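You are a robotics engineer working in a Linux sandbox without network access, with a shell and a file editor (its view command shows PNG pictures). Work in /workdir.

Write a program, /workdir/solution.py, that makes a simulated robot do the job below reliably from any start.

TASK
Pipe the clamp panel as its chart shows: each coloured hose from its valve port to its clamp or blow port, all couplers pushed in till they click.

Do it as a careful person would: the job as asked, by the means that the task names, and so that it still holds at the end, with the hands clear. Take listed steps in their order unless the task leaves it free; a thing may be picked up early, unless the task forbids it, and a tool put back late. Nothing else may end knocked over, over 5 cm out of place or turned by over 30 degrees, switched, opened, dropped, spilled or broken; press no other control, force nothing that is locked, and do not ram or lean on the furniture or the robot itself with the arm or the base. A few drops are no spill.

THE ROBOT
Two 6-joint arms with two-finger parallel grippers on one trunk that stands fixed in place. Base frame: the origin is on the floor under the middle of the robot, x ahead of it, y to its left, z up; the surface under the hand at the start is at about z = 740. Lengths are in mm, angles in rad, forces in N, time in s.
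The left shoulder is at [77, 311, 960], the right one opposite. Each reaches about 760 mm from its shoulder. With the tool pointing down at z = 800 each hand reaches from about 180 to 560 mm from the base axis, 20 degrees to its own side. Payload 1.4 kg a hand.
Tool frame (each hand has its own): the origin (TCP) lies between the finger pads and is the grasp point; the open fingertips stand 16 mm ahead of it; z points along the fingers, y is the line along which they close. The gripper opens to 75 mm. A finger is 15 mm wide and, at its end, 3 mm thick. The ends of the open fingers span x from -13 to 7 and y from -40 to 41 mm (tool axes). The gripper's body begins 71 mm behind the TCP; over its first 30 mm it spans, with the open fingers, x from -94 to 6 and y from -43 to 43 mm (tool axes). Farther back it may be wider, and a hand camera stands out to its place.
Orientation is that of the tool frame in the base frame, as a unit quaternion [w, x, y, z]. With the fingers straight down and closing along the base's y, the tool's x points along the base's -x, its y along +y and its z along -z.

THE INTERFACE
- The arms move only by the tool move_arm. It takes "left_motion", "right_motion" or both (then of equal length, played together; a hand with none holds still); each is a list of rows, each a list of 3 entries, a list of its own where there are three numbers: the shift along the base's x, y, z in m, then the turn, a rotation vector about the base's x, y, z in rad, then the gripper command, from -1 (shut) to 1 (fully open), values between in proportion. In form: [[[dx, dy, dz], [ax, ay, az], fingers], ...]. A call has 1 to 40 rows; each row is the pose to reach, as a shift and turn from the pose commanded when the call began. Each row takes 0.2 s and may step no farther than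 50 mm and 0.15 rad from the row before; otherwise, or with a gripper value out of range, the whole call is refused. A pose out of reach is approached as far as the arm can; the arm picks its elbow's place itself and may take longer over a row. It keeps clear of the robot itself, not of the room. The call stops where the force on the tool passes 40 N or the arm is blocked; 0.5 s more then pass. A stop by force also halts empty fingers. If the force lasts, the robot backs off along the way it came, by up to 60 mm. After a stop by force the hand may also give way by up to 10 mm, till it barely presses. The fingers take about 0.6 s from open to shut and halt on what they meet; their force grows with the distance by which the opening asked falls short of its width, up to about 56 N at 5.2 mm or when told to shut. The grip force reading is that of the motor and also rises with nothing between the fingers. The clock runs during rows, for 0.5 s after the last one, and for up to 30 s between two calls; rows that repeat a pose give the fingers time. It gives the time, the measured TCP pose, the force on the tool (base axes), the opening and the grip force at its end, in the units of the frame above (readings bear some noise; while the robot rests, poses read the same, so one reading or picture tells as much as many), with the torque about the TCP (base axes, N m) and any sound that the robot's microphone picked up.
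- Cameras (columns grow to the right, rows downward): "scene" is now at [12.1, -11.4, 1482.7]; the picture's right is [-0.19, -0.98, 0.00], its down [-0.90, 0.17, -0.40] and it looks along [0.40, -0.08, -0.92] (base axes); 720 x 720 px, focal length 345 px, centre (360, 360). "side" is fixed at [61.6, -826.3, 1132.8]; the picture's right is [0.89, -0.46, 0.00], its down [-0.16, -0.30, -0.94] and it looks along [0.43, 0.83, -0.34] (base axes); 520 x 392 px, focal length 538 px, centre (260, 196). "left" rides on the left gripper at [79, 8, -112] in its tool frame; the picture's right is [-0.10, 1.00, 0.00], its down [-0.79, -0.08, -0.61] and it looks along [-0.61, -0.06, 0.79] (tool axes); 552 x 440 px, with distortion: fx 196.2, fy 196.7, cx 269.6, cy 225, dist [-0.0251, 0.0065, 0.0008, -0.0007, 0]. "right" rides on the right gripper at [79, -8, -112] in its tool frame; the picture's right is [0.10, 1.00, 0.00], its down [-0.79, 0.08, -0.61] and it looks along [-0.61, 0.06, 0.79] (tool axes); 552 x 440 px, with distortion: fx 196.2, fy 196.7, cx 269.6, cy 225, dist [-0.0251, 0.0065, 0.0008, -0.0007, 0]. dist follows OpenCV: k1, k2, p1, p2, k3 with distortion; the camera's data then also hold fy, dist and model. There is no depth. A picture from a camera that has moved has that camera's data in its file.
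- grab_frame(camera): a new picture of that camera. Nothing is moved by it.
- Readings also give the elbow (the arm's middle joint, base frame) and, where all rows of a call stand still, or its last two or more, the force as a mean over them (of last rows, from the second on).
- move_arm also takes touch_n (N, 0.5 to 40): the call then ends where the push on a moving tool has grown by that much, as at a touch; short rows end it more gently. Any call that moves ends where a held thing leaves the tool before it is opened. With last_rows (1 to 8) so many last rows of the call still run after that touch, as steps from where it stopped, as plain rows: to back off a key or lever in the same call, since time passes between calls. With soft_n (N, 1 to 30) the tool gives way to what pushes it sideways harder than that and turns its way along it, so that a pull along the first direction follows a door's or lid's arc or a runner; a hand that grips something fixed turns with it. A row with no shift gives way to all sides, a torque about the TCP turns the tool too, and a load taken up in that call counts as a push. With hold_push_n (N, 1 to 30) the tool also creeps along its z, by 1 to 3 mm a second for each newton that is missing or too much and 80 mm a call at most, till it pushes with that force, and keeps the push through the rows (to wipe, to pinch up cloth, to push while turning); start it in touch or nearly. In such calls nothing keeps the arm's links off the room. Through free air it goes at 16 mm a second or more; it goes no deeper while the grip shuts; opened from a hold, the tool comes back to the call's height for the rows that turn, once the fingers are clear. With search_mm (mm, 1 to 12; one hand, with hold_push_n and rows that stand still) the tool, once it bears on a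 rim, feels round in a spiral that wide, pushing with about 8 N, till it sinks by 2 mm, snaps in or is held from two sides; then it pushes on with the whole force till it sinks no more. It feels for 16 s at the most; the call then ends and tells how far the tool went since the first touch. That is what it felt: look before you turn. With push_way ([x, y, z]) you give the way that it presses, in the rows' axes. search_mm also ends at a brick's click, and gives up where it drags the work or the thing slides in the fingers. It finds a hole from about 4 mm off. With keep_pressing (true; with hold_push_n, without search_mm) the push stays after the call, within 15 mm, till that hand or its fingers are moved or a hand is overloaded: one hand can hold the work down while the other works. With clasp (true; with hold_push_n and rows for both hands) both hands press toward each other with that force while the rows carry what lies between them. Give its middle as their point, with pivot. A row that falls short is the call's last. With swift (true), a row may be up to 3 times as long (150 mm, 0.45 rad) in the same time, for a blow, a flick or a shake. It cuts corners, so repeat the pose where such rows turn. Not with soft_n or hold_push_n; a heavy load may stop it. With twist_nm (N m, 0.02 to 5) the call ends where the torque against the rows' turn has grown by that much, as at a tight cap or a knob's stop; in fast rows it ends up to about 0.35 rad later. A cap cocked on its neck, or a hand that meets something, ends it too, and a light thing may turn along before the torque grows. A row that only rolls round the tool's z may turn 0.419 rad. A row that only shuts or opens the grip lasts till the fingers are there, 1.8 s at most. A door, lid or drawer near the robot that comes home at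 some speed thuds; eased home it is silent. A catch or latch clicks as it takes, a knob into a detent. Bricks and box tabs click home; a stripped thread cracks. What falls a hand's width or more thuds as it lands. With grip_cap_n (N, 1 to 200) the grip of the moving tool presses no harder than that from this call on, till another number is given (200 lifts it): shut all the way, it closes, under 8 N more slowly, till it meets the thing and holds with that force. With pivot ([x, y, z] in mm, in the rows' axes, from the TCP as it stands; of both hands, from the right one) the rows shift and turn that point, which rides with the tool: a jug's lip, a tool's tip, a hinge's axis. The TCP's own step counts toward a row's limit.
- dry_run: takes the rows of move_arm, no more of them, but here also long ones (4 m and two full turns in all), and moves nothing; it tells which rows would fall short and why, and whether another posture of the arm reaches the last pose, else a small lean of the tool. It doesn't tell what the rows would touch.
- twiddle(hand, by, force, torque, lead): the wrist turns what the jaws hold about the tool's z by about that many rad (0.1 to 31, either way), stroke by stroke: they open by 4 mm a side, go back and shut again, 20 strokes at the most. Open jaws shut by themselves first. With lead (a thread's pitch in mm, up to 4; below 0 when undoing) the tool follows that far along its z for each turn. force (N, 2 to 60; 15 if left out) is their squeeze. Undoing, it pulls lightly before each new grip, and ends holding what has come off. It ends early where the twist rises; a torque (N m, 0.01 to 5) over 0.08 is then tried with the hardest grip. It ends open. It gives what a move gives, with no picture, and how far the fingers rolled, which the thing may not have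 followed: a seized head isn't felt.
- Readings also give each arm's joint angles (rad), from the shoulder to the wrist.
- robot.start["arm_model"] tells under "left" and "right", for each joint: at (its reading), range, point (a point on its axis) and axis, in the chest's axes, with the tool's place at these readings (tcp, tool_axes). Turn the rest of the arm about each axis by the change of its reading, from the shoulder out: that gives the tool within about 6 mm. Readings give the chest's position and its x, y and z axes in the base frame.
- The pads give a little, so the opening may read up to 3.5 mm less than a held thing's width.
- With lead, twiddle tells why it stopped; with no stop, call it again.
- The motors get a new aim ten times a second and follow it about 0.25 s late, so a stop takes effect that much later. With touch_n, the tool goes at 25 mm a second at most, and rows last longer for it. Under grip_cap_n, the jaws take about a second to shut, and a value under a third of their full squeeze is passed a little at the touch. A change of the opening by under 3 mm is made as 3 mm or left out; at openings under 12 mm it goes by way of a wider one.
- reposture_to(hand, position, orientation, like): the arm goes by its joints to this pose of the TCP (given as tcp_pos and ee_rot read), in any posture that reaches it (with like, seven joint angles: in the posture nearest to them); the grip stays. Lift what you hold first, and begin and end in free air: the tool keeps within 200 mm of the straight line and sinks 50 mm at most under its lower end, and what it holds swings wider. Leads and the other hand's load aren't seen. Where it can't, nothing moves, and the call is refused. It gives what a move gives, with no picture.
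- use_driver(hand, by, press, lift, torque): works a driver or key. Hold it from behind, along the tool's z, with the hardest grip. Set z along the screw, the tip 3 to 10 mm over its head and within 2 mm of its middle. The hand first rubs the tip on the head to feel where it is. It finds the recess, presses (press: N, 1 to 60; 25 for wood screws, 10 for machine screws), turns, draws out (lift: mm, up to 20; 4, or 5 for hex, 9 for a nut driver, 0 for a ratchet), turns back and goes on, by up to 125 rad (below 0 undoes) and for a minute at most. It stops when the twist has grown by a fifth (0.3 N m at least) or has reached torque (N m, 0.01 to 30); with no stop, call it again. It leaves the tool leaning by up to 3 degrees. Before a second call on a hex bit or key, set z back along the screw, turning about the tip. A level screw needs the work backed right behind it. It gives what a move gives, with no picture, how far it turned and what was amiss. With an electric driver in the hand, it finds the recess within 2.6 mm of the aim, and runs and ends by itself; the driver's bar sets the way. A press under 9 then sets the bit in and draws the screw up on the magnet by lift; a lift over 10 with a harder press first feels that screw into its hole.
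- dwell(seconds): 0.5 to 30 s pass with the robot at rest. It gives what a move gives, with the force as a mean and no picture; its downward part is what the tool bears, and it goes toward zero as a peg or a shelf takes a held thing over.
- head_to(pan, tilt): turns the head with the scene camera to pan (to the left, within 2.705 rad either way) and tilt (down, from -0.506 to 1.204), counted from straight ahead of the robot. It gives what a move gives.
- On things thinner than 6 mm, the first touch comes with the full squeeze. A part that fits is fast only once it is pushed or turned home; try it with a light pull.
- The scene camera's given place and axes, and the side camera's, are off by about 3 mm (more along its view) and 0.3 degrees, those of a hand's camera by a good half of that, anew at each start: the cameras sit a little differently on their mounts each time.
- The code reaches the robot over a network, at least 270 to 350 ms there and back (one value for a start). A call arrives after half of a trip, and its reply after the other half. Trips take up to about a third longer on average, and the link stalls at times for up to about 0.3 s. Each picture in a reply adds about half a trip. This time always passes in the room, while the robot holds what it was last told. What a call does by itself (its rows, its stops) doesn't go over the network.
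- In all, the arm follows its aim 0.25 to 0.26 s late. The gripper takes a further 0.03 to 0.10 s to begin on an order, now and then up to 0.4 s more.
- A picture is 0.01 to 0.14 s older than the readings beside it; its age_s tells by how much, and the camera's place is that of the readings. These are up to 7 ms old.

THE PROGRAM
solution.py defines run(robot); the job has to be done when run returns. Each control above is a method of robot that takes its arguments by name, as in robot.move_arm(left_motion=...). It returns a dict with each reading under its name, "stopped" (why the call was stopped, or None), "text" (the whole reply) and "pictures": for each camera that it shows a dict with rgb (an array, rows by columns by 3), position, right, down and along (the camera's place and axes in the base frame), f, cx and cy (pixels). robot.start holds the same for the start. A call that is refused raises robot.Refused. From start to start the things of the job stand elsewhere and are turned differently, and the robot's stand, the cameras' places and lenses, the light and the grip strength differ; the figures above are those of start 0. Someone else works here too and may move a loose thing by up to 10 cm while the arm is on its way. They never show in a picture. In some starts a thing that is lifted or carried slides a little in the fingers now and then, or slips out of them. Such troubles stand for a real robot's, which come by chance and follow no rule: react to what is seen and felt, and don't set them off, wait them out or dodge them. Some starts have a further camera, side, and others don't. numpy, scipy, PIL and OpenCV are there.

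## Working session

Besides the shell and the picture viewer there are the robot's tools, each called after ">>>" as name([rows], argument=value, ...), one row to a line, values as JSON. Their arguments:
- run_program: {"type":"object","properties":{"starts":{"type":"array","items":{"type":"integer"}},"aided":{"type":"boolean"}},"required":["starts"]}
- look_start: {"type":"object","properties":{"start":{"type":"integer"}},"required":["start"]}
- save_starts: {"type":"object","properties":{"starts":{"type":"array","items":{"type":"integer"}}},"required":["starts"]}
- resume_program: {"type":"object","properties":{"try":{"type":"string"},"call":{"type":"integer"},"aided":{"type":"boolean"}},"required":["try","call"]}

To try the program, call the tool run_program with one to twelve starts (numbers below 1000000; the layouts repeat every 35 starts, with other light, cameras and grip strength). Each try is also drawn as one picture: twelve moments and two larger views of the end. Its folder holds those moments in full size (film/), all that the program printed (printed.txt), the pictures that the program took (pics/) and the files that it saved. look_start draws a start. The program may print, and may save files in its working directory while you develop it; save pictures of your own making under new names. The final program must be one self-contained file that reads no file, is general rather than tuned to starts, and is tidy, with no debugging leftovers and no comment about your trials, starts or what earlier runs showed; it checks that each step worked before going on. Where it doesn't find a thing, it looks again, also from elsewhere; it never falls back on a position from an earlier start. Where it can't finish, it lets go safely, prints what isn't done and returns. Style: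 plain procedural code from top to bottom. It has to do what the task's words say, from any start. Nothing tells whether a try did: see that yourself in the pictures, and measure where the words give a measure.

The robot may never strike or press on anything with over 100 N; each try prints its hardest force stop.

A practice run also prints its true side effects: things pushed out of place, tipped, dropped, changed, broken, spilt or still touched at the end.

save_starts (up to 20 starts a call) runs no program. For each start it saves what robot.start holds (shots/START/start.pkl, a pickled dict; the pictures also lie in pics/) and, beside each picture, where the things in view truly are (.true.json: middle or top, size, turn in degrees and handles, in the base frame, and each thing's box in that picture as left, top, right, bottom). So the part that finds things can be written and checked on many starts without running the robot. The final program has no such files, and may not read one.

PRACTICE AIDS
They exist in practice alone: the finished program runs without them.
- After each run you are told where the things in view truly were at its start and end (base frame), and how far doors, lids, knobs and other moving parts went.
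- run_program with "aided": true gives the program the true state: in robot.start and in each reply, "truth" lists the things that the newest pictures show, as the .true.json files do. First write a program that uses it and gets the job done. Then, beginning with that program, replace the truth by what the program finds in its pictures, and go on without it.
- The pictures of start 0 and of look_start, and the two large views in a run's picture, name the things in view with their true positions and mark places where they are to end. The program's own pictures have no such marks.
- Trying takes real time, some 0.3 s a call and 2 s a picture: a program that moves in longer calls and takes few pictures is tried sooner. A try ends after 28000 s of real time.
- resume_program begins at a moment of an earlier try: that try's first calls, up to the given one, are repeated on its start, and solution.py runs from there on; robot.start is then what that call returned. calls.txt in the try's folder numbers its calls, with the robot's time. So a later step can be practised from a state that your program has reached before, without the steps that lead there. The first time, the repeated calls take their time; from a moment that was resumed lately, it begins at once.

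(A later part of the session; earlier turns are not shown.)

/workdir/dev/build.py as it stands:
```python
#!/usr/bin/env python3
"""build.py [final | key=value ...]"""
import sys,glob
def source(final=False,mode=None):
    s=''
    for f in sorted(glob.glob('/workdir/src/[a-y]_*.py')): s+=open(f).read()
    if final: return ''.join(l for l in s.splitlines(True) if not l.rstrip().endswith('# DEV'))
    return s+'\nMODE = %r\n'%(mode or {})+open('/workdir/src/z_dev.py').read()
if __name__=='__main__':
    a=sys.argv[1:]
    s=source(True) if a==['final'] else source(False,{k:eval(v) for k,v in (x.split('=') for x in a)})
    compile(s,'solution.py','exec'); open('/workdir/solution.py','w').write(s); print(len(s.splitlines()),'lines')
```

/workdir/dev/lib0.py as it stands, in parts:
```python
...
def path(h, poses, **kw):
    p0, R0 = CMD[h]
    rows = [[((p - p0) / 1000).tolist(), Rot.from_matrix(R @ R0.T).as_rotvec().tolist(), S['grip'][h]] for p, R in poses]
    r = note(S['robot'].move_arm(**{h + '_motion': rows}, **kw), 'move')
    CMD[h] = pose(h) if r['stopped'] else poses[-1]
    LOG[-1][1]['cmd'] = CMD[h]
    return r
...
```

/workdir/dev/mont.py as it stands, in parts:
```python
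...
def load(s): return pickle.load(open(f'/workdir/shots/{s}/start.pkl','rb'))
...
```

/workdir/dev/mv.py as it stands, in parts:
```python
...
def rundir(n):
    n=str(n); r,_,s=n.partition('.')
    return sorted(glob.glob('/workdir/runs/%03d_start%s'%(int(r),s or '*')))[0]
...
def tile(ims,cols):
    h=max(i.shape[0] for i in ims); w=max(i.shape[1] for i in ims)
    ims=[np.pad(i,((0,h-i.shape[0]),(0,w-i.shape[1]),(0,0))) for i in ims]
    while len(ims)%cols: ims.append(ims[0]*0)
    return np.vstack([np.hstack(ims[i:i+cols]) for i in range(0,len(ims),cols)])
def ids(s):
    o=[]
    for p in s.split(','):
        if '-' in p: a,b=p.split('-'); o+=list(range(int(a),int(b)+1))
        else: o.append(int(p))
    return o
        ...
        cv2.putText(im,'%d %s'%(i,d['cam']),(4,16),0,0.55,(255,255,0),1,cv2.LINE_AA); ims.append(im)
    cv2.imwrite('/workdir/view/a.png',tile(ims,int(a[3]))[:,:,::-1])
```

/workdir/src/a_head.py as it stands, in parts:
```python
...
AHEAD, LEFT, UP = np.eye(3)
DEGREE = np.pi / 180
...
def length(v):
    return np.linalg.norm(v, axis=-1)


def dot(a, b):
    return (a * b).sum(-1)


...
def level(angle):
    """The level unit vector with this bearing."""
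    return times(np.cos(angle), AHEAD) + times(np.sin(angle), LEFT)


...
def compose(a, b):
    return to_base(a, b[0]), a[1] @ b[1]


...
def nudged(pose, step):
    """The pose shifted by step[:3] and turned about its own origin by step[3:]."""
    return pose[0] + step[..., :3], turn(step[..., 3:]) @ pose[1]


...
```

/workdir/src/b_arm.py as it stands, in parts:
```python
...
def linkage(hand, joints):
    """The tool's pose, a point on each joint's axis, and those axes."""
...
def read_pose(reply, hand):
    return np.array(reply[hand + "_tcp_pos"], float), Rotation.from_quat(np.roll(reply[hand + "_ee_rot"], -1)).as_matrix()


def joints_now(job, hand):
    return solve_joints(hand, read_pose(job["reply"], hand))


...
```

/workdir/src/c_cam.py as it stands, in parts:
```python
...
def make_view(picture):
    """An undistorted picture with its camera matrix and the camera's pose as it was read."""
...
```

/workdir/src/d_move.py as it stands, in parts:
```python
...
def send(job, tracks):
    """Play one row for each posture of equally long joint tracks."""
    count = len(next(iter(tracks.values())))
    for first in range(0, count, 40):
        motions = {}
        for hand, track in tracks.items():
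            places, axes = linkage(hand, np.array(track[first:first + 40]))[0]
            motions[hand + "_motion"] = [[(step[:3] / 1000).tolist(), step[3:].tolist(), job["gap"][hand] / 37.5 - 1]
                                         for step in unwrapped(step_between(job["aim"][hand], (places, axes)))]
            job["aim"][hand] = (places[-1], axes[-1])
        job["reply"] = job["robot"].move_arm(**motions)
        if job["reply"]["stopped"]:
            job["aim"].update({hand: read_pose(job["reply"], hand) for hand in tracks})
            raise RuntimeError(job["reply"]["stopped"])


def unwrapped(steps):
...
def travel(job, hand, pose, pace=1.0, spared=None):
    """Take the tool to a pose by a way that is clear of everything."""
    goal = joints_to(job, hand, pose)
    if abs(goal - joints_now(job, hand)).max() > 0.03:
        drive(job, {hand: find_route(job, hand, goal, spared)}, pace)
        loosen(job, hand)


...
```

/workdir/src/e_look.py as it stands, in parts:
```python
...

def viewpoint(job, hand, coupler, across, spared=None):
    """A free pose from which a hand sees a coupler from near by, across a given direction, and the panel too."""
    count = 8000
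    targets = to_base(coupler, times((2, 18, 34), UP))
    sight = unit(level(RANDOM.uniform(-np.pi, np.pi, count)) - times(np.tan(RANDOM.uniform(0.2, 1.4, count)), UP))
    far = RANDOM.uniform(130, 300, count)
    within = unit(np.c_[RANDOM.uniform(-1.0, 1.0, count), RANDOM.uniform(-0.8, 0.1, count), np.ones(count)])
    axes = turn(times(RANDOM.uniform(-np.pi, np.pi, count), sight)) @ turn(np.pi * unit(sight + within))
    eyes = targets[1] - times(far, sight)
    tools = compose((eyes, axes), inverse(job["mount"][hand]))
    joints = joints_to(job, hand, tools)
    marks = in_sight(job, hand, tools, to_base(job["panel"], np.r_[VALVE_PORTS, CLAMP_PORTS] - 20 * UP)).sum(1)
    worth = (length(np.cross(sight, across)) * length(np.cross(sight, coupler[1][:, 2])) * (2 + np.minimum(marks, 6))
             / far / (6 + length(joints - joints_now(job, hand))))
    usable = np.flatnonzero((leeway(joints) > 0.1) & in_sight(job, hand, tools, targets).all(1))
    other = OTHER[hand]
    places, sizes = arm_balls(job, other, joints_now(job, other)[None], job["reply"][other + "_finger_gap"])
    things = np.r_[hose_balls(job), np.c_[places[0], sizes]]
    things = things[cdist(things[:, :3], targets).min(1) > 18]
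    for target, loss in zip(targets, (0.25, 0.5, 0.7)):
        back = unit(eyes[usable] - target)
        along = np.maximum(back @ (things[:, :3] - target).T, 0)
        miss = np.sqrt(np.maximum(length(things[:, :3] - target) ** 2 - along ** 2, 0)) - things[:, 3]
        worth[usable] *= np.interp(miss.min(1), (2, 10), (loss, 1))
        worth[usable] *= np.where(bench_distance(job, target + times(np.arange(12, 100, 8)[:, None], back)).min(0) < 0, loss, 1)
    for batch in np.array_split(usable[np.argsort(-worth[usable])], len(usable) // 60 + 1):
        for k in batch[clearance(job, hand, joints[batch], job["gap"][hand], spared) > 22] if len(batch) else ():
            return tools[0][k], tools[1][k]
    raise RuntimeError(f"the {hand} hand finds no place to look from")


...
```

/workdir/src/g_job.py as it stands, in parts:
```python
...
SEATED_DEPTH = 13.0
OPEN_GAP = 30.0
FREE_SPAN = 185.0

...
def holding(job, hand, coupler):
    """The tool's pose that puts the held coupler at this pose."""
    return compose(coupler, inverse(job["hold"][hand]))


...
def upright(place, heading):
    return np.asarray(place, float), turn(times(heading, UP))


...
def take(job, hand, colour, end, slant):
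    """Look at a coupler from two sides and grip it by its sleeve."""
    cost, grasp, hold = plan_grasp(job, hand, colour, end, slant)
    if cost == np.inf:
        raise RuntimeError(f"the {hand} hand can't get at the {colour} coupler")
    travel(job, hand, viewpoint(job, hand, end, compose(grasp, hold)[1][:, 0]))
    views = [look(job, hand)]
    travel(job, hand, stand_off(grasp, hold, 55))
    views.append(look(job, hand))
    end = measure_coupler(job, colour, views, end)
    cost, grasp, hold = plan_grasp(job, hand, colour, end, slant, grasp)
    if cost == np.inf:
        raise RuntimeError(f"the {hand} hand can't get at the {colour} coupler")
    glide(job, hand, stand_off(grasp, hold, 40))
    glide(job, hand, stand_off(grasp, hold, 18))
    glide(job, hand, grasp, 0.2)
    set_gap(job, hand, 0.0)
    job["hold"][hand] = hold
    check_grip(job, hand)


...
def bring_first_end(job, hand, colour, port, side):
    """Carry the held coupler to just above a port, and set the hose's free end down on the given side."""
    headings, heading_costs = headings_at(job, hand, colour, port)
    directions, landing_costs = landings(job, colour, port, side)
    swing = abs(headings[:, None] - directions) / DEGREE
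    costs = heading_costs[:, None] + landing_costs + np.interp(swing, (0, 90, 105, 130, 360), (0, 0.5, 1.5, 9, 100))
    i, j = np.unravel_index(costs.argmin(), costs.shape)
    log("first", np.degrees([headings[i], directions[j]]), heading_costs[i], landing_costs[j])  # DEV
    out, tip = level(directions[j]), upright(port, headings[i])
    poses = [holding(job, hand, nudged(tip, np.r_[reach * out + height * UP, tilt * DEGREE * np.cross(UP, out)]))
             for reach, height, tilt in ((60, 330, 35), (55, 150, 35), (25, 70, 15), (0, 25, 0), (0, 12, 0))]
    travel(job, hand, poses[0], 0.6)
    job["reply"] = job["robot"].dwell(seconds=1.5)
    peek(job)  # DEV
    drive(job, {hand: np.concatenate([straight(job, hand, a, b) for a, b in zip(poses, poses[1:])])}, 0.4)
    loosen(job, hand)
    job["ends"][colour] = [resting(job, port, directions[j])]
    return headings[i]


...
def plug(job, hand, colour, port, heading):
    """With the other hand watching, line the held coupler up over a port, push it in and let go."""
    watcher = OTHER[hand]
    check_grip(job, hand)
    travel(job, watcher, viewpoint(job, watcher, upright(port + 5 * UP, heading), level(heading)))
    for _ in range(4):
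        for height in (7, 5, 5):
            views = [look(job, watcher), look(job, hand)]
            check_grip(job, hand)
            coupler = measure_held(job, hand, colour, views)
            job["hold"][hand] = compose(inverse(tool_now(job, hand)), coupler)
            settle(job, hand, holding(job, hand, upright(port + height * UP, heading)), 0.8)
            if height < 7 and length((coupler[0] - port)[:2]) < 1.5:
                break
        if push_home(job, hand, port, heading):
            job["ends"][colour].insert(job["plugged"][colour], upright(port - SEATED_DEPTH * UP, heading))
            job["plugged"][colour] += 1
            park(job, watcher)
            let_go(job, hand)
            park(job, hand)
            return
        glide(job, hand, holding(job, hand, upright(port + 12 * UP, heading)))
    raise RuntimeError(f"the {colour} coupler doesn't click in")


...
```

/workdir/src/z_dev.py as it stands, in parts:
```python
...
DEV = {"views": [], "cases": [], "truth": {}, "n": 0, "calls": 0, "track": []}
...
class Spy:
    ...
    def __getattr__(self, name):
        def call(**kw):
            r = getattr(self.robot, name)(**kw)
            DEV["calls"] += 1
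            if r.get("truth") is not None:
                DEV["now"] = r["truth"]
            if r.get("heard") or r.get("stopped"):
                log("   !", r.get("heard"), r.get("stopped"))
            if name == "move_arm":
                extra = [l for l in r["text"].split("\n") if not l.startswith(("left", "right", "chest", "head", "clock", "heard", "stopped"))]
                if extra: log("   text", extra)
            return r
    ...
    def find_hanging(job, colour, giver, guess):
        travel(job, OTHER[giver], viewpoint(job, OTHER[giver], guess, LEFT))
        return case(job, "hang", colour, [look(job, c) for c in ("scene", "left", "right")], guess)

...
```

View /workdir/runs/012_start12/film.png

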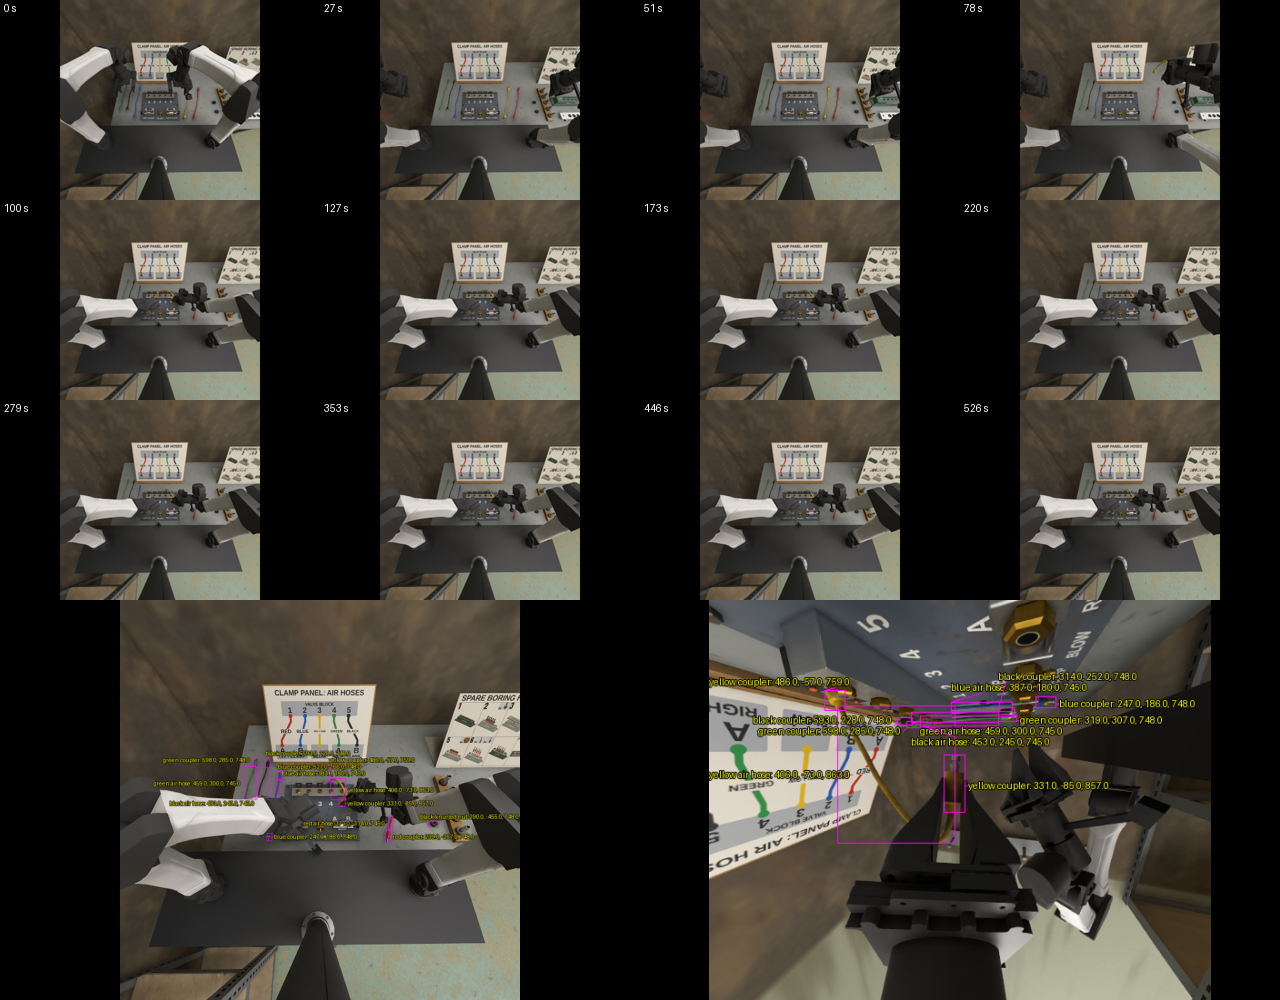

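```bash
cd /workdir/dev && cat > rl.py <<'EOF'
import sys,time,glob,pickle,json,os
from build import source
from mv import tile,rundir,ids
exec(compile(source(False,{}).split('\nMODE =')[0],'src','exec'))
np.set_printoptions(precision=1,suppress=True,linewidth=220)
def log(*a): print(*a)
def peek(job): pass
_C={}
def dev(run):
    if run not in _C: _C[run]=pickle.load(open(rundir(run)+'/dev.pkl','rb'))
    return _C[run]
def getview(run,n):
    m=dev(run)['views'][n-1]; f=rundir(run)+'/pics/%03d_%s'%(m['call'],m['camera'])
    pic=json.load(open(f+'.json')); pic['rgb']=cv2.imread(f+'.png')[:,:,::-1]
    v=make_view(pic); v.update(m); return v
def show(ims,cols): cv2.imwrite('/workdir/view/a.png',tile([np.clip(i,0,255).astype(np.uint8) for i in ims],cols)[:,:,::-1])
if __name__=='__main__':
    a=sys.argv; ims=[]
    for n in ids(a[2]):
        v=getview(a[1],n); im=(255*(v['rgb']/255)**.75).astype(np.uint8)
        if im.shape[0]==720: im=cv2.resize(im[215:465,203:517],(552,440),interpolation=cv2.INTER_CUBIC)
        z=float(a[4]) if len(a)>4 else 1; im=cv2.resize(im,None,fx=z,fy=z,interpolation=cv2.INTER_AREA if z<1 else cv2.INTER_CUBIC)
        cv2.putText(im,'%d %s'%(n,v['camera']),(4,16),0,0.55,(255,255,0),1,cv2.LINE_AA); ims.append(im)
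    show(ims,int(a[3]))
EOF
python3 - <<'EOF'
from rl import *
for h,b,a,n in dev('12')['track'][:30]:
    A,N=linkage(h,a)[0],linkage(h,n)[0]
    print(h,A[0],N[0]-A[0],'dq mrad',1000*(n-a),np.sign(a-b))
EOF
sed -n 36,50p ../runs/012_start12/calls.txt; ls ../runs/012_start12/pics | grep png | tr '\n' ' '
```

```text
left [ 290.  410. 1010.] [-0.3  0.4 -0.2] dq mrad [ 0.8  0.3  0.5 -0.3  2.9 -5. ] [ 1. -1.  1. -1. -1.  1.]
right [ 290. -410. 1010.] [ 0.1 -1.3 -0.7] dq mrad [-5.6  4.5 -1.5 -0.5  1.6  0.5] [-1. -1.  1. -1.  1. -1.]
left [377.  103.4 933. ] [ 0.1 -0.4  0.3] dq mrad [-0.7 -1.1  0.  -1.3 -0.5  0.4] [-1.  1. -1. -1.  1. -1.]
left [329.7 144.  857.2] [ 0.4 -0.1  0.2] dq mrad [-2.  -4.3  2.7 -4.7  3.7  1.5] [ 1.  1. -1.  1. -1. -1.]
left [380.1 -41.1 873.5] [-0.9 -0.3  0.6] dq mrad [-1.2 -6.9 10.5 -5.7 -2.3  2. ] [-1.  1. -1. -1.  1. -1.]
left [400.2  75.5 871.1] [ 0.   0.  -0.8] dq mrad [-0.   3.7 -2.5  1.2  0.3 -3.1] [ 1. -1.  1. -1. -1.  1.]
left [353.7  34.4 877. ] [-1.1  0.3 -0.8] dq mrad [-1.7 -3.   7.8 -6.5  2.1 -3. ] [-1. -1.  1. -1. -1. -1.]
left [ 287.3  399.5 1009.9] [ 0.4 -0.1 -1. ] dq mrad [ 1.9  0.6  3.2 -4.3 -3.9 -0.8] [ 1. -1. -1.  1.  1. -1.]
right [ 381.5 -119.6  934.2] [-0.6 -0.4  0.5] dq mrad [-0.9 -1.6  0.6  2.5  2.9 -4.4] [ 1.  1. -1. -1. -1.  1.]
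right [ 327.7 -163.8  856.1] [ 0.8 -0.3  0.5] dq mrad [-0.1 -1.4 -1.8 -0.3 -1.8 -6.2] [-1.  1. -1.  1.  1.  1.]
right [381.5  22.9 873.9] [ 0.1  0.1 -0.3] dq mrad [-1.2  5.8 -8.8  5.8  4.  -4. ] [ 1.  1. -1. -1. -1.  1.]
right [396.2 -98.6 871.2] [-0.4 -0.4 -1.2] dq mrad [ 1.3  2.2  1.8 -2.5 -4.4  8.8] [-1. -1.  1. -1.  1. -1.]
right [350.2 -54.4 878.6] [ 0.3 -0.9 -0.8] dq mrad [-1.5  1.7  0.4  0.6 -1.5 -2.4] [ 1. -1.  1. -1.  1.  1.]
right [ 286.5 -412.4 1010.1] [ 1.7  0.5 -0.2] dq mrad [ 3.2  7.7 -6.5  1.8  1.6  3.1] [-1. -1. -1.  1. -1.  1.]
right [ 280.6 -239.8  831.3] [-0.2 -0.8 -1.1] dq mrad [-2.2  5.1 -1.6  1.2 -3.7 -0.6] [ 1.  1.  1. -1.  1. -1.]
right [ 270.  -204.1  820.1] [-0.6 -0.5  0.8] dq mrad [-2.8 -4.3  4.5 -0.4  2.3 -2.3] [ 1.  1. -1.  1. -1.  1.]
right [ 266.5 -202.8  804.7] [ 0.1 -0.1  0.8] dq mrad [-2.4 -0.5 -1.   3.5  3.4 -1.7] [ 1.  1.  1. -1. -1.  1.]
right [ 260.6 -201.9  782.6] [-0.  -0.5  0.5] dq mrad [-2.3 -1.3  0.5  1.5  0.8 -2.3] [ 1.  1.  1. -1. -1.  1.]
right [ 256.3 -200.4  764.8] [-0.1 -0.6  1.4] dq mrad [ 1.1 -6.9  2.8  1.8 -4.8 -0.9] [ 1.  1.  1. -1.  1.  1.]
right [ 331.1 -223.7 1106.7] [-2.  -0.4 -2.5] dq mrad [ 0.5 -1.4  3.4  8.8 -1.9  5.8] [ 1. -1.  1. -1. -1. -1.]
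right [ 277.6   -0.3 1094. ] [ 53.  -82.7  37.6] dq mrad [-210.1 -549.3  715.1 -512.5 -205.   266. ] [ 1.  1. -1.  1.  1. -1.]
right [281.3 -25.8 829. ] [ 53.6 -81.6  36.6] dq mrad [-319.8 -205.4  271.  -396.9  -19.   381.7] [ 1.  1.  1. -1.  1. -1.]
left [275.4  86.3 838.2] [-0.6 -0.1  0.4] dq mrad [ 1.5 -1.5 -2.2  4.5 -5.9  5.8] [-1.  1.  1. -1.  1. -1.]
right [274.3 -18.3 819.6] [ 52.6 -82.1  36.3] dq mrad [-324.7 -204.7  296.6 -435.2  -13.1  400.2] [ 1.  1. -1.  1.  1. -1.]
right [275.  -18.7 819.1] [ 52.6 -82.1  36.2] dq mrad [-326.2 -200.9  295.9 -438.3   -9.   404.2] [ 1.  1. -1.  1.  1. -1.]
right [275.5 -19.1 818.8] [ 53.8 -81.9  36.9] dq mrad [-324.5 -203.7  290.2 -427.8  -12.2  393.5] [ 1.  1. -1.  1.  1. -1.]
right [275.1 -18.8 819. ] [ 53.6 -82.1  36.9] dq mrad [-328.8 -199.3  293.4 -439.6   -3.7  398.7] [ 1.  1. -1.  1.  1. -1.]
right [275.  -18.9 816.9] [ 53.6 -82.4  36.5] dq mrad [-322.9 -212.7  299.7 -432.   -20.8  396. ] [ 1.  1. -1.  1.  1. -1.]
right [272.9 -17.6 818.3] [ 53.2 -81.8  37. ] dq mrad [-321.8 -217.3  297.2 -421.8  -20.6  397.3] [ 1.  1. -1.  1.  1. -1.]
right [272.9 -17.6 818.3] [ 52.8 -81.9  36.7] dq mrad [-322.7 -216.   297.9 -422.6  -18.2  399. ] [ 1.  1. -1.  1.  1. -1.]
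36 71.4 s move_arm
37 77.8 s move_arm
38 81.4 s move_arm
39 83.8 s dwell
40 84.3 s grab_frame
41 84.8 s grab_frame
42 93.9 s move_arm
43 95.8 s move_arm
44 100.1 s move_arm
45 100.5 s grab_frame
46 101.2 s grab_frame
47 107.7 s move_arm
48 114.0 s move_arm
49 120.4 s move_arm
50 126.5 s move_arm
000_left.png 000_right.png 000_scene.png 000_side.png 002_scene.png 004_left.png 007_left.png 009_left.png 012_left.png 014_left.png 018_right.png 021_right.png 023_right.png 026_right.png 028_right.png 031_scene.png 032_left.png 033_right.png 034_side.png 037_right.png 040_right.png 051_side.png 052_scene.png 058_left.png 059_right.png 067_left.png 069_right.png 076_left.png 077_right.png 096_left.png 097_right.png 104_left.png 105_right.png 111_left.png 112_right.png 130_left.png 131_right.png 137_left.png 138_right.png 144_left.png 145_right.png 162_left.png 163_right.png 169_left.png 170_right.png 176_left.png 177_right.png 
```

```bash
cd /workdir/src && python3 - <<'EOF'
s=open('z_dev.py').read()
s=s.replace('''if not l.startswith(("left", "right", "chest", "head", "clock", "heard", "stopped"))]''','''if not l.startswith(("left_", "right_", "chest", "head", "clock", "heard", "stopped")) and "joints allow" not in l]''')
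open('z_dev.py','w').write(s)
s=open('d_move.py').read()
s=s.replace('''            raise RuntimeError(job["reply"]["stopped"])
''','''            raise RuntimeError(job["reply"]["stopped"])
        if any(length(job["aim"][h][0] - read_pose(job["reply"], h)[0]) > 20 for h in tracks): raise RuntimeError(job["reply"]["text"])  # DEV
''')
open('d_move.py','w').write(s)
s=open('../dev/rl.py').read()
s=s.replace("f=rundir(run)+'/pics/%03d_%s'%(m['call'],m['camera'])","f=sorted([g for g in glob.glob(rundir(run)+'/pics/*.png') if '/000_' not in g],key=lambda g:int(os.path.basename(g).split('_')[0]))[n-1][:-4]; assert f.endswith(m['camera'])")
open('../dev/rl.py','w').write(s)
EOF
python3 ../dev/build.py truth=1 peek=1
```

```text
1204 lines
```

>>> run_program(starts=[12], aided=true)

```text
start 12: the program ran to its end; ended at 83 s after 38 calls; force stops 0; side effects: air hose yellow b is still touched; picture: runs/013_start12/film.png
truly, at the start (base frame, mm): red air hose middle [371.0, -314.0, 745.0]; red coupler middle [505.0, -354.0, 748.0], turned -108.0 degrees; red coupler middle [239.0, -267.0, 748.0], turned -108.0 degrees; blue air hose middle [387.0, 180.0, 745.0]; blue coupler middle [527.0, 166.0, 748.0], turned -94.0 degrees; blue coupler middle [247.0, 186.0, 748.0], turned -94.0 degrees; yellow air hose middle [378.0, -236.0, 745.0]; yellow coupler middle [515.0, -267.0, 748.0], turned -104.0 degrees; yellow coupler middle [244.0, -197.0, 748.0], turned -104.0 degrees; green air hose middle [459.0, 300.0, 745.0]; green coupler middle [598.0, 285.0, 748.0], turned -95.0 degrees; green coupler middle [319.0, 307.0, 748.0], turned -95.0 degrees; black air hose middle [453.0, 245.0, 745.0]; black coupler middle [593.0, 228.0, 748.0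], turned -95.0 degrees; black coupler middle [314.0, 252.0, 748.0], turned -95.0 degrees; black knurled nut middle [290.0, -455.0, 748.0], turned -90.0 degrees
truly, at the end (base frame, mm): red air hose middle [371.0, -314.0, 745.0]; red coupler middle [505.0, -354.0, 748.0], turned -108.0 degrees; red coupler middle [239.0, -267.0, 748.0], turned -108.0 degrees; blue air hose middle [387.0, 180.0, 745.0]; blue coupler middle [527.0, 166.0, 748.0], turned -94.0 degrees; blue coupler middle [247.0, 186.0, 748.0], turned -94.0 degrees; yellow air hose middle [391.0, -11.0, 1104.0]; yellow coupler middle [425.0, 27.0, 982.0], turned -60.0 degrees; yellow coupler middle [332.0, -71.0, 1119.0], turned -29.0 degrees; green air hose middle [459.0, 300.0, 745.0]; green coupler middle [598.0, 285.0, 748.0], turned -95.0 degrees; green coupler middle [319.0, 307.0, 748.0], turned -95.0 degrees; black air hose middle [453.0, 245.0, 745.0]; black coupler middle [593.0, 228.0, 748.0], turned -95.0 degrees; black coupler middle [314.0, 252.0, 748.0], turned -95.0 degrees
 [0.189, -0.453, 0.854, 0.175]
right_force: [2.3, 1.4, 3.3]
right_wrist_torque: [-0.09, 0.06, -0.06]
right_finger_gap: 14.6
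right_gripper_force: 60.3
right_joint angles: [0.567, 0.234, 0.0, 0.949, 1.534, 1.257, -0.34]
right_elbow: [128.9, -255.9, 1217.2]
right hand out of reach, approached as far as the arm can: row 13 (row 13: joint 4 at its end (1 is at the shoulder); short by 4.0 mm and 0.035 rad)
right joints allow a turn about the tool's z of: [2.443, -1.745]
chest position: [-0.1, 0.2, 959.9]
chest axes: [[1.0, 0.0, 0.0], [0.0, 1.0, 0.0], [0.0, 0.0, 1.0]]
head pan, tilt: [-0.012, 1.094]

plugged {'red': 0, 'blue': 0, 'yellow': 0, 'green': 0, 'black': 0} clock 82.3
```

```bash
cd /workdir && grep -v "look\|^  *File\|^    " runs/013_start12/log.txt | cut -c1-400 | tail -40
```

```text
  51.2 c27    case survey yellow true-guess [-125.4 -182.     8. ] [ 55.4 -14.5]
  51.2 c27 survey yellow [(array([ 184.4, -262. ,    8. ]), array([-1. ,  0.3,  0. ])), (array([-125.4, -182. ,    8. ]), array([ 1. , -0.3,  0. ]))]
  51.2 c28 peek 15
  51.2 c28 pick_up yellow
  51.2 c28 take right yellow
  51.2 c28 viewpoint right
  63.8 c32    case free yellow true-guess [0. 0. 0.] [-0.  0.]
  78.7 c37 bring_first_end right yellow
  78.7 c37 first [94.  59.8] 0.0 1.0433396816969576
  78.7 c38    text ['right hand out of reach, approached as far as the arm can: row 13 (row 13: joint 4 at its end (1 is at the shoulder); short by 4.0 mm and 0.035 rad)']
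  82.3 c38 Traceback (most recent call last):
RuntimeError: clock: 82.3
left_tcp_pos: [288.4, 399.4, 1009.1]
left_ee_rot: [0.076, 0.001, 0.997, -0.013]
left_force: [1.7, 0.2, -0.8]
left_wrist_torque: [0.0, -0.05, 0.02]
left_finger_gap: 30.4
left_gripper_force: 0.0
left_joint angles: [-0.398, -0.047, 0.0, 1.74, 1.319, 1.489, -0.394]
left_elbow: [67.1, 302.8, 1223.9]
right_tcp_pos: [331.2, -83.3, 1131.9]
right_ee_rot: [0.189, -0.453, 0.854, 0.175]
right_force: [2.3, 1.4, 3.3]
right_wrist_torque: [-0.09, 0.06, -0.06]
right_finger_gap: 14.6
right_gripper_force: 60.3
right_joint angles: [0.567, 0.234, 0.0, 0.949, 1.534, 1.257, -0.34]
right_elbow: [128.9, -255.9, 1217.2]
right hand out of reach, approached as far as the arm can: row 13 (row 13: joint 4 at its end (1 is at the shoulder); short by 4.0 mm and 0.035 rad)
right joints allow a turn about the tool's z of: [2.443, -1.745]
chest position: [-0.1, 0.2, 959.9]
chest axes: [[1.0, 0.0, 0.0], [0.0, 1.0, 0.0], [0.0, 0.0, 1.0]]
head pan, tilt: [-0.012, 1.094]
```

```bash
cd /workdir/src && cat > ../dev/ed.py <<'EOF'
def sub(f,*pairs):
    p='/workdir/src/'+f; s=open(p).read()
    for a,b in zip(pairs[::2],pairs[1::2]):
        assert s.count(a)==1,(f,s.count(a),a[:80]); s=s.replace(a,b)
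    open(p,'w').write(s)
def func(f,name,new):
    import re
    p='/workdir/src/'+f; s=open(p).read()
    m=re.search(r'^def %s\(.*?(?=^\S|\Z)'%name,s[s.index('def %s('%name):].replace('\n','\n',1),re.S|re.M)
    i=s.index('def %s('%name); j=re.search(r'\n(?=[^\s])',s[i:]); j=i+j.end() if j else len(s)
    open(p,'w').write(s[:i]+(new.strip('\n')+'\n\n\n' if new.strip() else '')+s[j:])
EOF
PYTHONPATH=../dev python3 - <<'EOF'
from ed import *
sub('d_move.py','''        if job["reply"]["stopped"]:
            job["aim"].update({hand: read_pose(job["reply"], hand) for hand in tracks})
            raise RuntimeError(job["reply"]["stopped"])
        if any(length(job["aim"][h][0] - read_pose(job["reply"], h)[0]) > 20 for h in tracks): raise RuntimeError(job["reply"]["text"])  # DEV
''','''        if job["reply"]["stopped"] or "out of reach" in job["reply"]["text"]:
            job["aim"].update({hand: read_pose(job["reply"], hand) for hand in tracks})
            raise RuntimeError(job["reply"]["stopped"] or "a pose was out of reach")
''')
sub('g_job.py','''    poses = [holding(job, hand, nudged(tip, np.r_[reach * out + height * UP, tilt * DEGREE * np.cross(UP, out)]))
             for reach, height, tilt in ((60, 330, 35), (55, 150, 35), (25, 70, 15), (0, 25, 0), (0, 12, 0))]''',
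'''    sideways = np.sin(headings[i] - directions[j]) * level(headings[i])
    poses = [holding(job, hand, nudged(tip, np.r_[reach * out + height * UP, tilt * DEGREE * sideways]))
             for reach, height, tilt in ((60, 250, 40), (55, 150, 40), (25, 70, 18), (0, 25, 0), (0, 12, 0))]''')
EOF
python3 ../dev/build.py truth=1 peek=1
```

```text
1204 lines
```

>>> run_program(starts=[12], aided=true)

```text
start 12: the program ran to its end; ended at 205 s after 99 calls; force stops 0; side effects: air hose yellow a is still touched; air hose yellow is still touched; picture: runs/014_start12/film.png
truly, at the start (base frame, mm): red air hose middle [371.0, -314.0, 745.0]; red coupler middle [505.0, -354.0, 748.0], turned -108.0 degrees; red coupler middle [239.0, -267.0, 748.0], turned -108.0 degrees; blue air hose middle [387.0, 180.0, 745.0]; blue coupler middle [527.0, 166.0, 748.0], turned -94.0 degrees; blue coupler middle [247.0, 186.0, 748.0], turned -94.0 degrees; yellow air hose middle [378.0, -236.0, 745.0]; yellow coupler middle [515.0, -267.0, 748.0], turned -104.0 degrees; yellow coupler middle [244.0, -197.0, 748.0], turned -104.0 degrees; green air hose middle [459.0, 300.0, 745.0]; green coupler middle [598.0, 285.0, 748.0], turned -95.0 degrees; green coupler middle [319.0, 307.0, 748.0], turned -95.0 degrees; black air hose middle [453.0, 245.0, 745.0]; black coupler middle [593.0, 228.0, 748.0], turned -95.0 degrees; black coupler middle [314.0, 252.0, 748.0], turned -95.0 degrees; black knurled nut middle [290.0, -455.0, 748.0], turned -90.0 degrees
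truly, at the end (base frame, mm): red air hose middle [371.0, -314.0, 745.0]; red coupler middle [505.0, -354.0, 748.0], turned -108.0 degrees; red coupler middle [239.0, -267.0, 748.0], turned -108.0 degrees; blue air hose middle [387.0, 180.0, 745.0]; blue coupler middle [527.0, 166.0, 748.0], turned -94.0 degrees; blue coupler middle [247.0, 186.0, 748.0], turned -94.0 degrees; yellow air hose middle [361.0, -4.0, 832.0]; yellow coupler middle [420.0, -10.0, 795.0], turned -51.0 degrees; yellow coupler middle [280.0, -10.0, 794.0], turned 2.0 degrees; green air hose middle [459.0, 300.0, 745.0]; green coupler middle [598.0, 285.0, 748.0], turned -95.0 degrees; green coupler middle [319.0, 307.0, 748.0], turned -95.0 degrees; black air hose middle [453.0, 245.0, 745.0]; black coupler middle [593.0, 228.0, 748.0], turned -95.0 degrees; black coupler middle [314.0, 252.0, 748.0], turned -95.0 degrees
process_time(); r = f(job, *a, **k)
                                 ~^^^^^^^^^^^^^^
  File "solution.py", line 1009, in plug
    park(job, watcher)
    ~~~~^^^^^^^^^^^^^^
  File "solution.py", line 645, in park
    travel(job, hand, parked(hand))
    ~~~~~~^^^^^^^^^^^^^^^^^^^^^^^^^
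  File "solution.py", line 636, in travel
    drive(job, {hand: find_route(job, hand, goal, spared)}, pace)
                      ~~~~~~~~~~^^^^^^^^^^^^^^^^^^^^^^^^^
  File "solution.py", line 622, in find_route
    raise RuntimeError(f"the {hand} arm has no clear way")
RuntimeError: the right arm has no clear way

plugged {'red': 0, 'blue': 0, 'yellow': 2, 'green': 0, 'black': 0} clock 204.6
```

```bash
cd /workdir && grep -v "look .*True\|^  *File\|^    " runs/014_start12/log.txt | cut -c1-300 | tail -110
```

```text
  51.2 c27    case survey yellow true-guess [-125.4 -182.     8. ] [ 55.4 -14.5]
  51.2 c27 survey yellow [(array([ 184.4, -262. ,    8. ]), array([-1. ,  0.3,  0. ])), (array([-125.4, -182. ,    8. ]), array([ 1. , -0.3,  0. ]))]
  51.2 c28 peek 15
  51.2 c28 pick_up yellow
  51.2 c28 take right yellow
  51.2 c28 viewpoint right
  63.8 c32    case free yellow true-guess [0. 0. 0.] [-0. -0.]
  78.8 c37 bring_first_end right yellow
  78.8 c37 first [94.  59.8] 0.0 1.043379466320311
  86.5 c41 peek 18 19
  93.7 c42 plug right yellow
  93.7 c42 viewpoint left
  98.0 c45    case held yellow true-guess [0.4 0.6 1.3] [ 0.4 -0.5]
 106.5 c51    case held yellow true-guess [-0.1 -0.7 -0.5] [0.1 1.1]
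 109.7 c52 push_home right
 111.4 c53    push 1 reached 3.2 [-0.1 -1. ] true (array([-1. ,  0. , -2.5]), 1) F [-2.3, -0.4, 3.5]
 113.7 c54    push 8 reached 8.4 [ 1.3 -2.4] true (array([ 0. ,  0. , -8.5]), 1) F [-1.0, 0.5, 9.1]
 115.8 c55    push 14 reached 10.8 [-0.1 -3.6] true (array([  0. ,   0. , -10.5]), 1) F [-0.8, 1.8, 14.4]
 115.8 c56    ! snap None
 117.8 c56    push 18 reached 14.2 [-0.8 -5.5] true (array([  0. ,   0. , -14.5]), 1) F [-1.4, 0.5, 17.7]
 124.5 c58 let_go right
 133.9 c64    case survey yellow true-guess [-70.2  -0.2  34. ] [0.7 0.7]
 133.9 c64 survey yellow [(array([-70. ,   0. ,  35.5]), array([0., 0., 1.])), (array([ 15.9, 193.6,   1.6]), array([-0.3, -0.6,  0.7]))]
 133.9 c65 peek 27
 133.9 c65 take left yellow
 133.9 c65 viewpoint left
 140.6 c67    look 28 left False 4/13 [0. 0. 0.] [0. 0. 0.]
 146.0 c69    look 29 left False None [0. 0. 0.] [0. 0. 0.]
 146.0 c69    case free yellow true-guess [0. 0. 0.] [-0. -0.]
 154.5 c73 bring_second_end left yellow
 154.5 c73 second -86.0 [0.]
 163.8 c76 plug left yellow
 163.8 c76 viewpoint right
 169.2 c79    case held yellow true-guess [ 4.1 -0.6  0.4] [-1.7  0.2]
 178.3 c85    case held yellow true-guess [-0.1  0.7  0.3] [-2.2  0.7]
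 187.0 c91    case held yellow true-guess [-0.8 -0.2 -0.2] [ 3.3 -1.4]
 196.4 c95 push_home left
 198.4 c96    push 1 reached 1.8 [-0.2  0.6] true (array([ 0. ,  0. , -1.5]), 1) F [-5.0, 2.5, -0.1]
 200.6 c97    push 8 reached 7.1 [-0.1  2. ] true (array([ 0. ,  0. , -6.5]), 0) F [-2.9, 2.8, 8.0]
 200.6 c98    ! snap None
 202.7 c98    push 14 reached 11.7 [-0.8  3. ] true (array([  0. ,   0. , -11.5]), 0) F [-1.1, 1.1, 13.9]
 204.6 c99 Traceback (most recent call last):
RuntimeError: the right arm has no clear way
```

```bash
cd /workdir/dev && python3 rl.py 14 16,17,18,22,23,27,28,29,30,31,24,25 4 0.9
```

```text
(no output)
```

View /workdir/view/a.png

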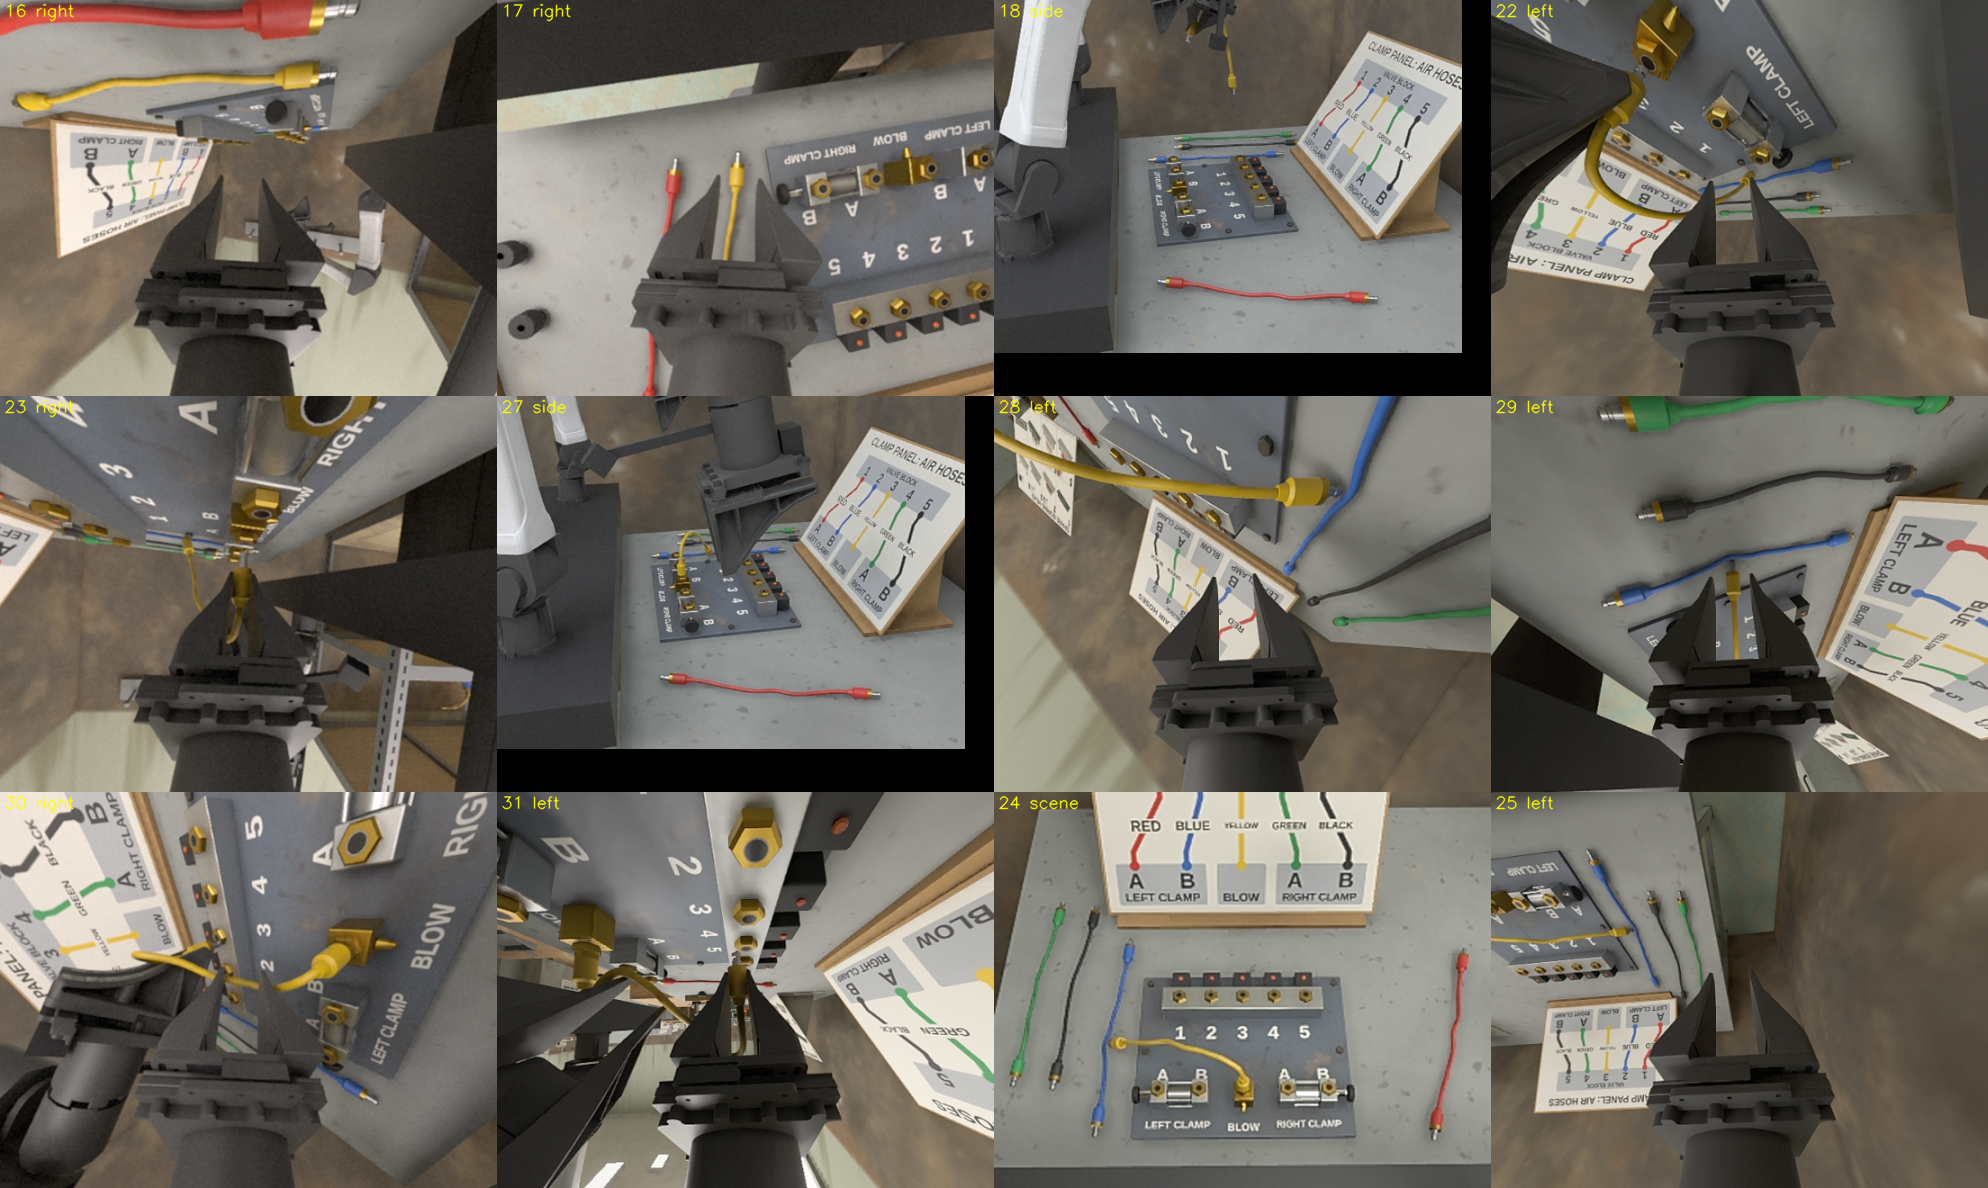

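```bash
cd /workdir/src && PYTHONPATH=../dev python3 - <<'EOF'
from ed import *
sub('g_job.py','FREE_SPAN = 185.0','FREE_SPAN = 205.0',
'''    travel(job, watcher, viewpoint(job, watcher, upright(port + 5 * UP, heading), level(heading)))
''','''    job["ends"][colour].insert(job["plugged"][colour], upright(port + 5 * UP, heading))
    travel(job, watcher, viewpoint(job, watcher, upright(port + 5 * UP, heading), level(heading), 0.8))
''','''job["ends"][colour].insert(job["plugged"][colour], upright(port - SEATED_DEPTH * UP, heading))''',
'''job["ends"][colour][job["plugged"][colour]] = upright(port - SEATED_DEPTH * UP, heading)''',
'''viewpoint(job, hand, end, compose(grasp, hold)[1][:, 0]))''','''viewpoint(job, hand, end, compose(grasp, hold)[1][:, 0], -0.9))''')
sub('e_look.py','def viewpoint(job, hand, coupler, across, spared=None):','def viewpoint(job, hand, coupler, across, facing):',
'RANDOM.uniform(0.2, 1.4, count)','RANDOM.uniform(0.35, 1.4, count)',
'''             / far / (6 + length(joints - joints_now(job, hand))))''','''             * (1 - facing * dot(sight, across)) / far / (6 + length(joints - joints_now(job, hand))))''',
'job["gap"][hand], spared) > 22]','job["gap"][hand]) > 32]')
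sub('z_dev.py','guess, LEFT))','guess, LEFT, 0))')
EOF
python3 ../dev/build.py truth=1 peek=1; cat > ../dev/lg <<'EOF'
#!/bin/bash
# lg RUN[.START] [tail]
d=$(cd /workdir/dev; python3 -c "from mv import rundir; print(rundir('$1'))")
grep -v "look .*True\|^  *File\|^    \|viewpoint\|case survey" $d/log.txt | sed 's/array//g' | cut -c1-220 | tail -${2:-100}
EOF
chmod +x ../dev/lg
```

```text
1205 lines
```

>>> run_program(starts=[12], aided=true)

```text
start 12: the program ran to its end; ended at 263 s after 124 calls; force stops 0; side effects: air hose green a is still touched; picture: runs/015_start12/film.png
truly, at the start (base frame, mm): red air hose middle [371.0, -314.0, 745.0]; red coupler middle [505.0, -354.0, 748.0], turned -108.0 degrees; red coupler middle [239.0, -267.0, 748.0], turned -108.0 degrees; blue air hose middle [387.0, 180.0, 745.0]; blue coupler middle [527.0, 166.0, 748.0], turned -94.0 degrees; blue coupler middle [247.0, 186.0, 748.0], turned -94.0 degrees; yellow air hose middle [378.0, -236.0, 745.0]; yellow coupler middle [515.0, -267.0, 748.0], turned -104.0 degrees; yellow coupler middle [244.0, -197.0, 748.0], turned -104.0 degrees; green air hose middle [459.0, 300.0, 745.0]; green coupler middle [598.0, 285.0, 748.0], turned -95.0 degrees; green coupler middle [319.0, 307.0, 748.0], turned -95.0 degrees; black air hose middle [453.0, 245.0, 745.0]; black coupler middle [593.0, 228.0, 748.0], turned -95.0 degrees; black coupler middle [314.0, 252.0, 748.0], turned -95.0 degrees; black knurled nut middle [290.0, -455.0, 748.0], turned -90.0 degrees
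truly, at the end (base frame, mm): red air hose middle [371.0, -314.0, 745.0]; red coupler middle [505.0, -354.0, 748.0], turned -108.0 degrees; red coupler middle [239.0, -267.0, 748.0], turned -108.0 degrees; blue air hose middle [387.0, 180.0, 745.0]; blue coupler middle [527.0, 166.0, 748.0], turned -94.0 degrees; blue coupler middle [247.0, 186.0, 748.0], turned -94.0 degrees; yellow air hose middle [357.0, -12.0, 861.0]; yellow coupler middle [420.0, -10.0, 794.0], turned -46.0 degrees; yellow coupler middle [280.0, -10.0, 794.0], turned 2.0 degrees; green air hose middle [398.0, -35.0, 1051.0]; green coupler middle [336.0, -92.0, 1055.0], turned -105.0 degrees; green coupler middle [402.0, 20.0, 942.0], turned 72.0 degrees; black air hose middle [453.0, 245.0, 745.0]; black coupler middle [593.0, 228.0, 748.0], turned -95.0 degrees; black coupler middle [314.0, 252.0, 748.0], turned -95.0 degrees
2, in drive
    _drive(job, routes, pace)
    ~~~~~~^^^^^^^^^^^^^^^^^^^
  File "solution.py", line 567, in drive
    send(job, {hand: np.stack([np.interp(parts * marks[hand][-1], marks[hand], angles) for angles in track.T], -1)
    ~~~~^^^^^^^^^^^^^^^^^^^^^^^^^^^^^^^^^^^^^^^^^^^^^^^^^^^^^^^^^^^^^^^^^^^^^^^^^^^^^^^^^^^^^^^^^^^^^^^^^^^^^^^^^^
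               for hand, track in tracks.items()})
               ^^^^^^^^^^^^^^^^^^^^^^^^^^^^^^^^^^^
  File "solution.py", line 548, in send
    raise RuntimeError(job["reply"]["stopped"] or "a pose was out of reach")
RuntimeError: a pose was out of reach

plugged {'red': 0, 'blue': 0, 'yellow': 2, 'green': 0, 'black': 0} clock 262.9
```

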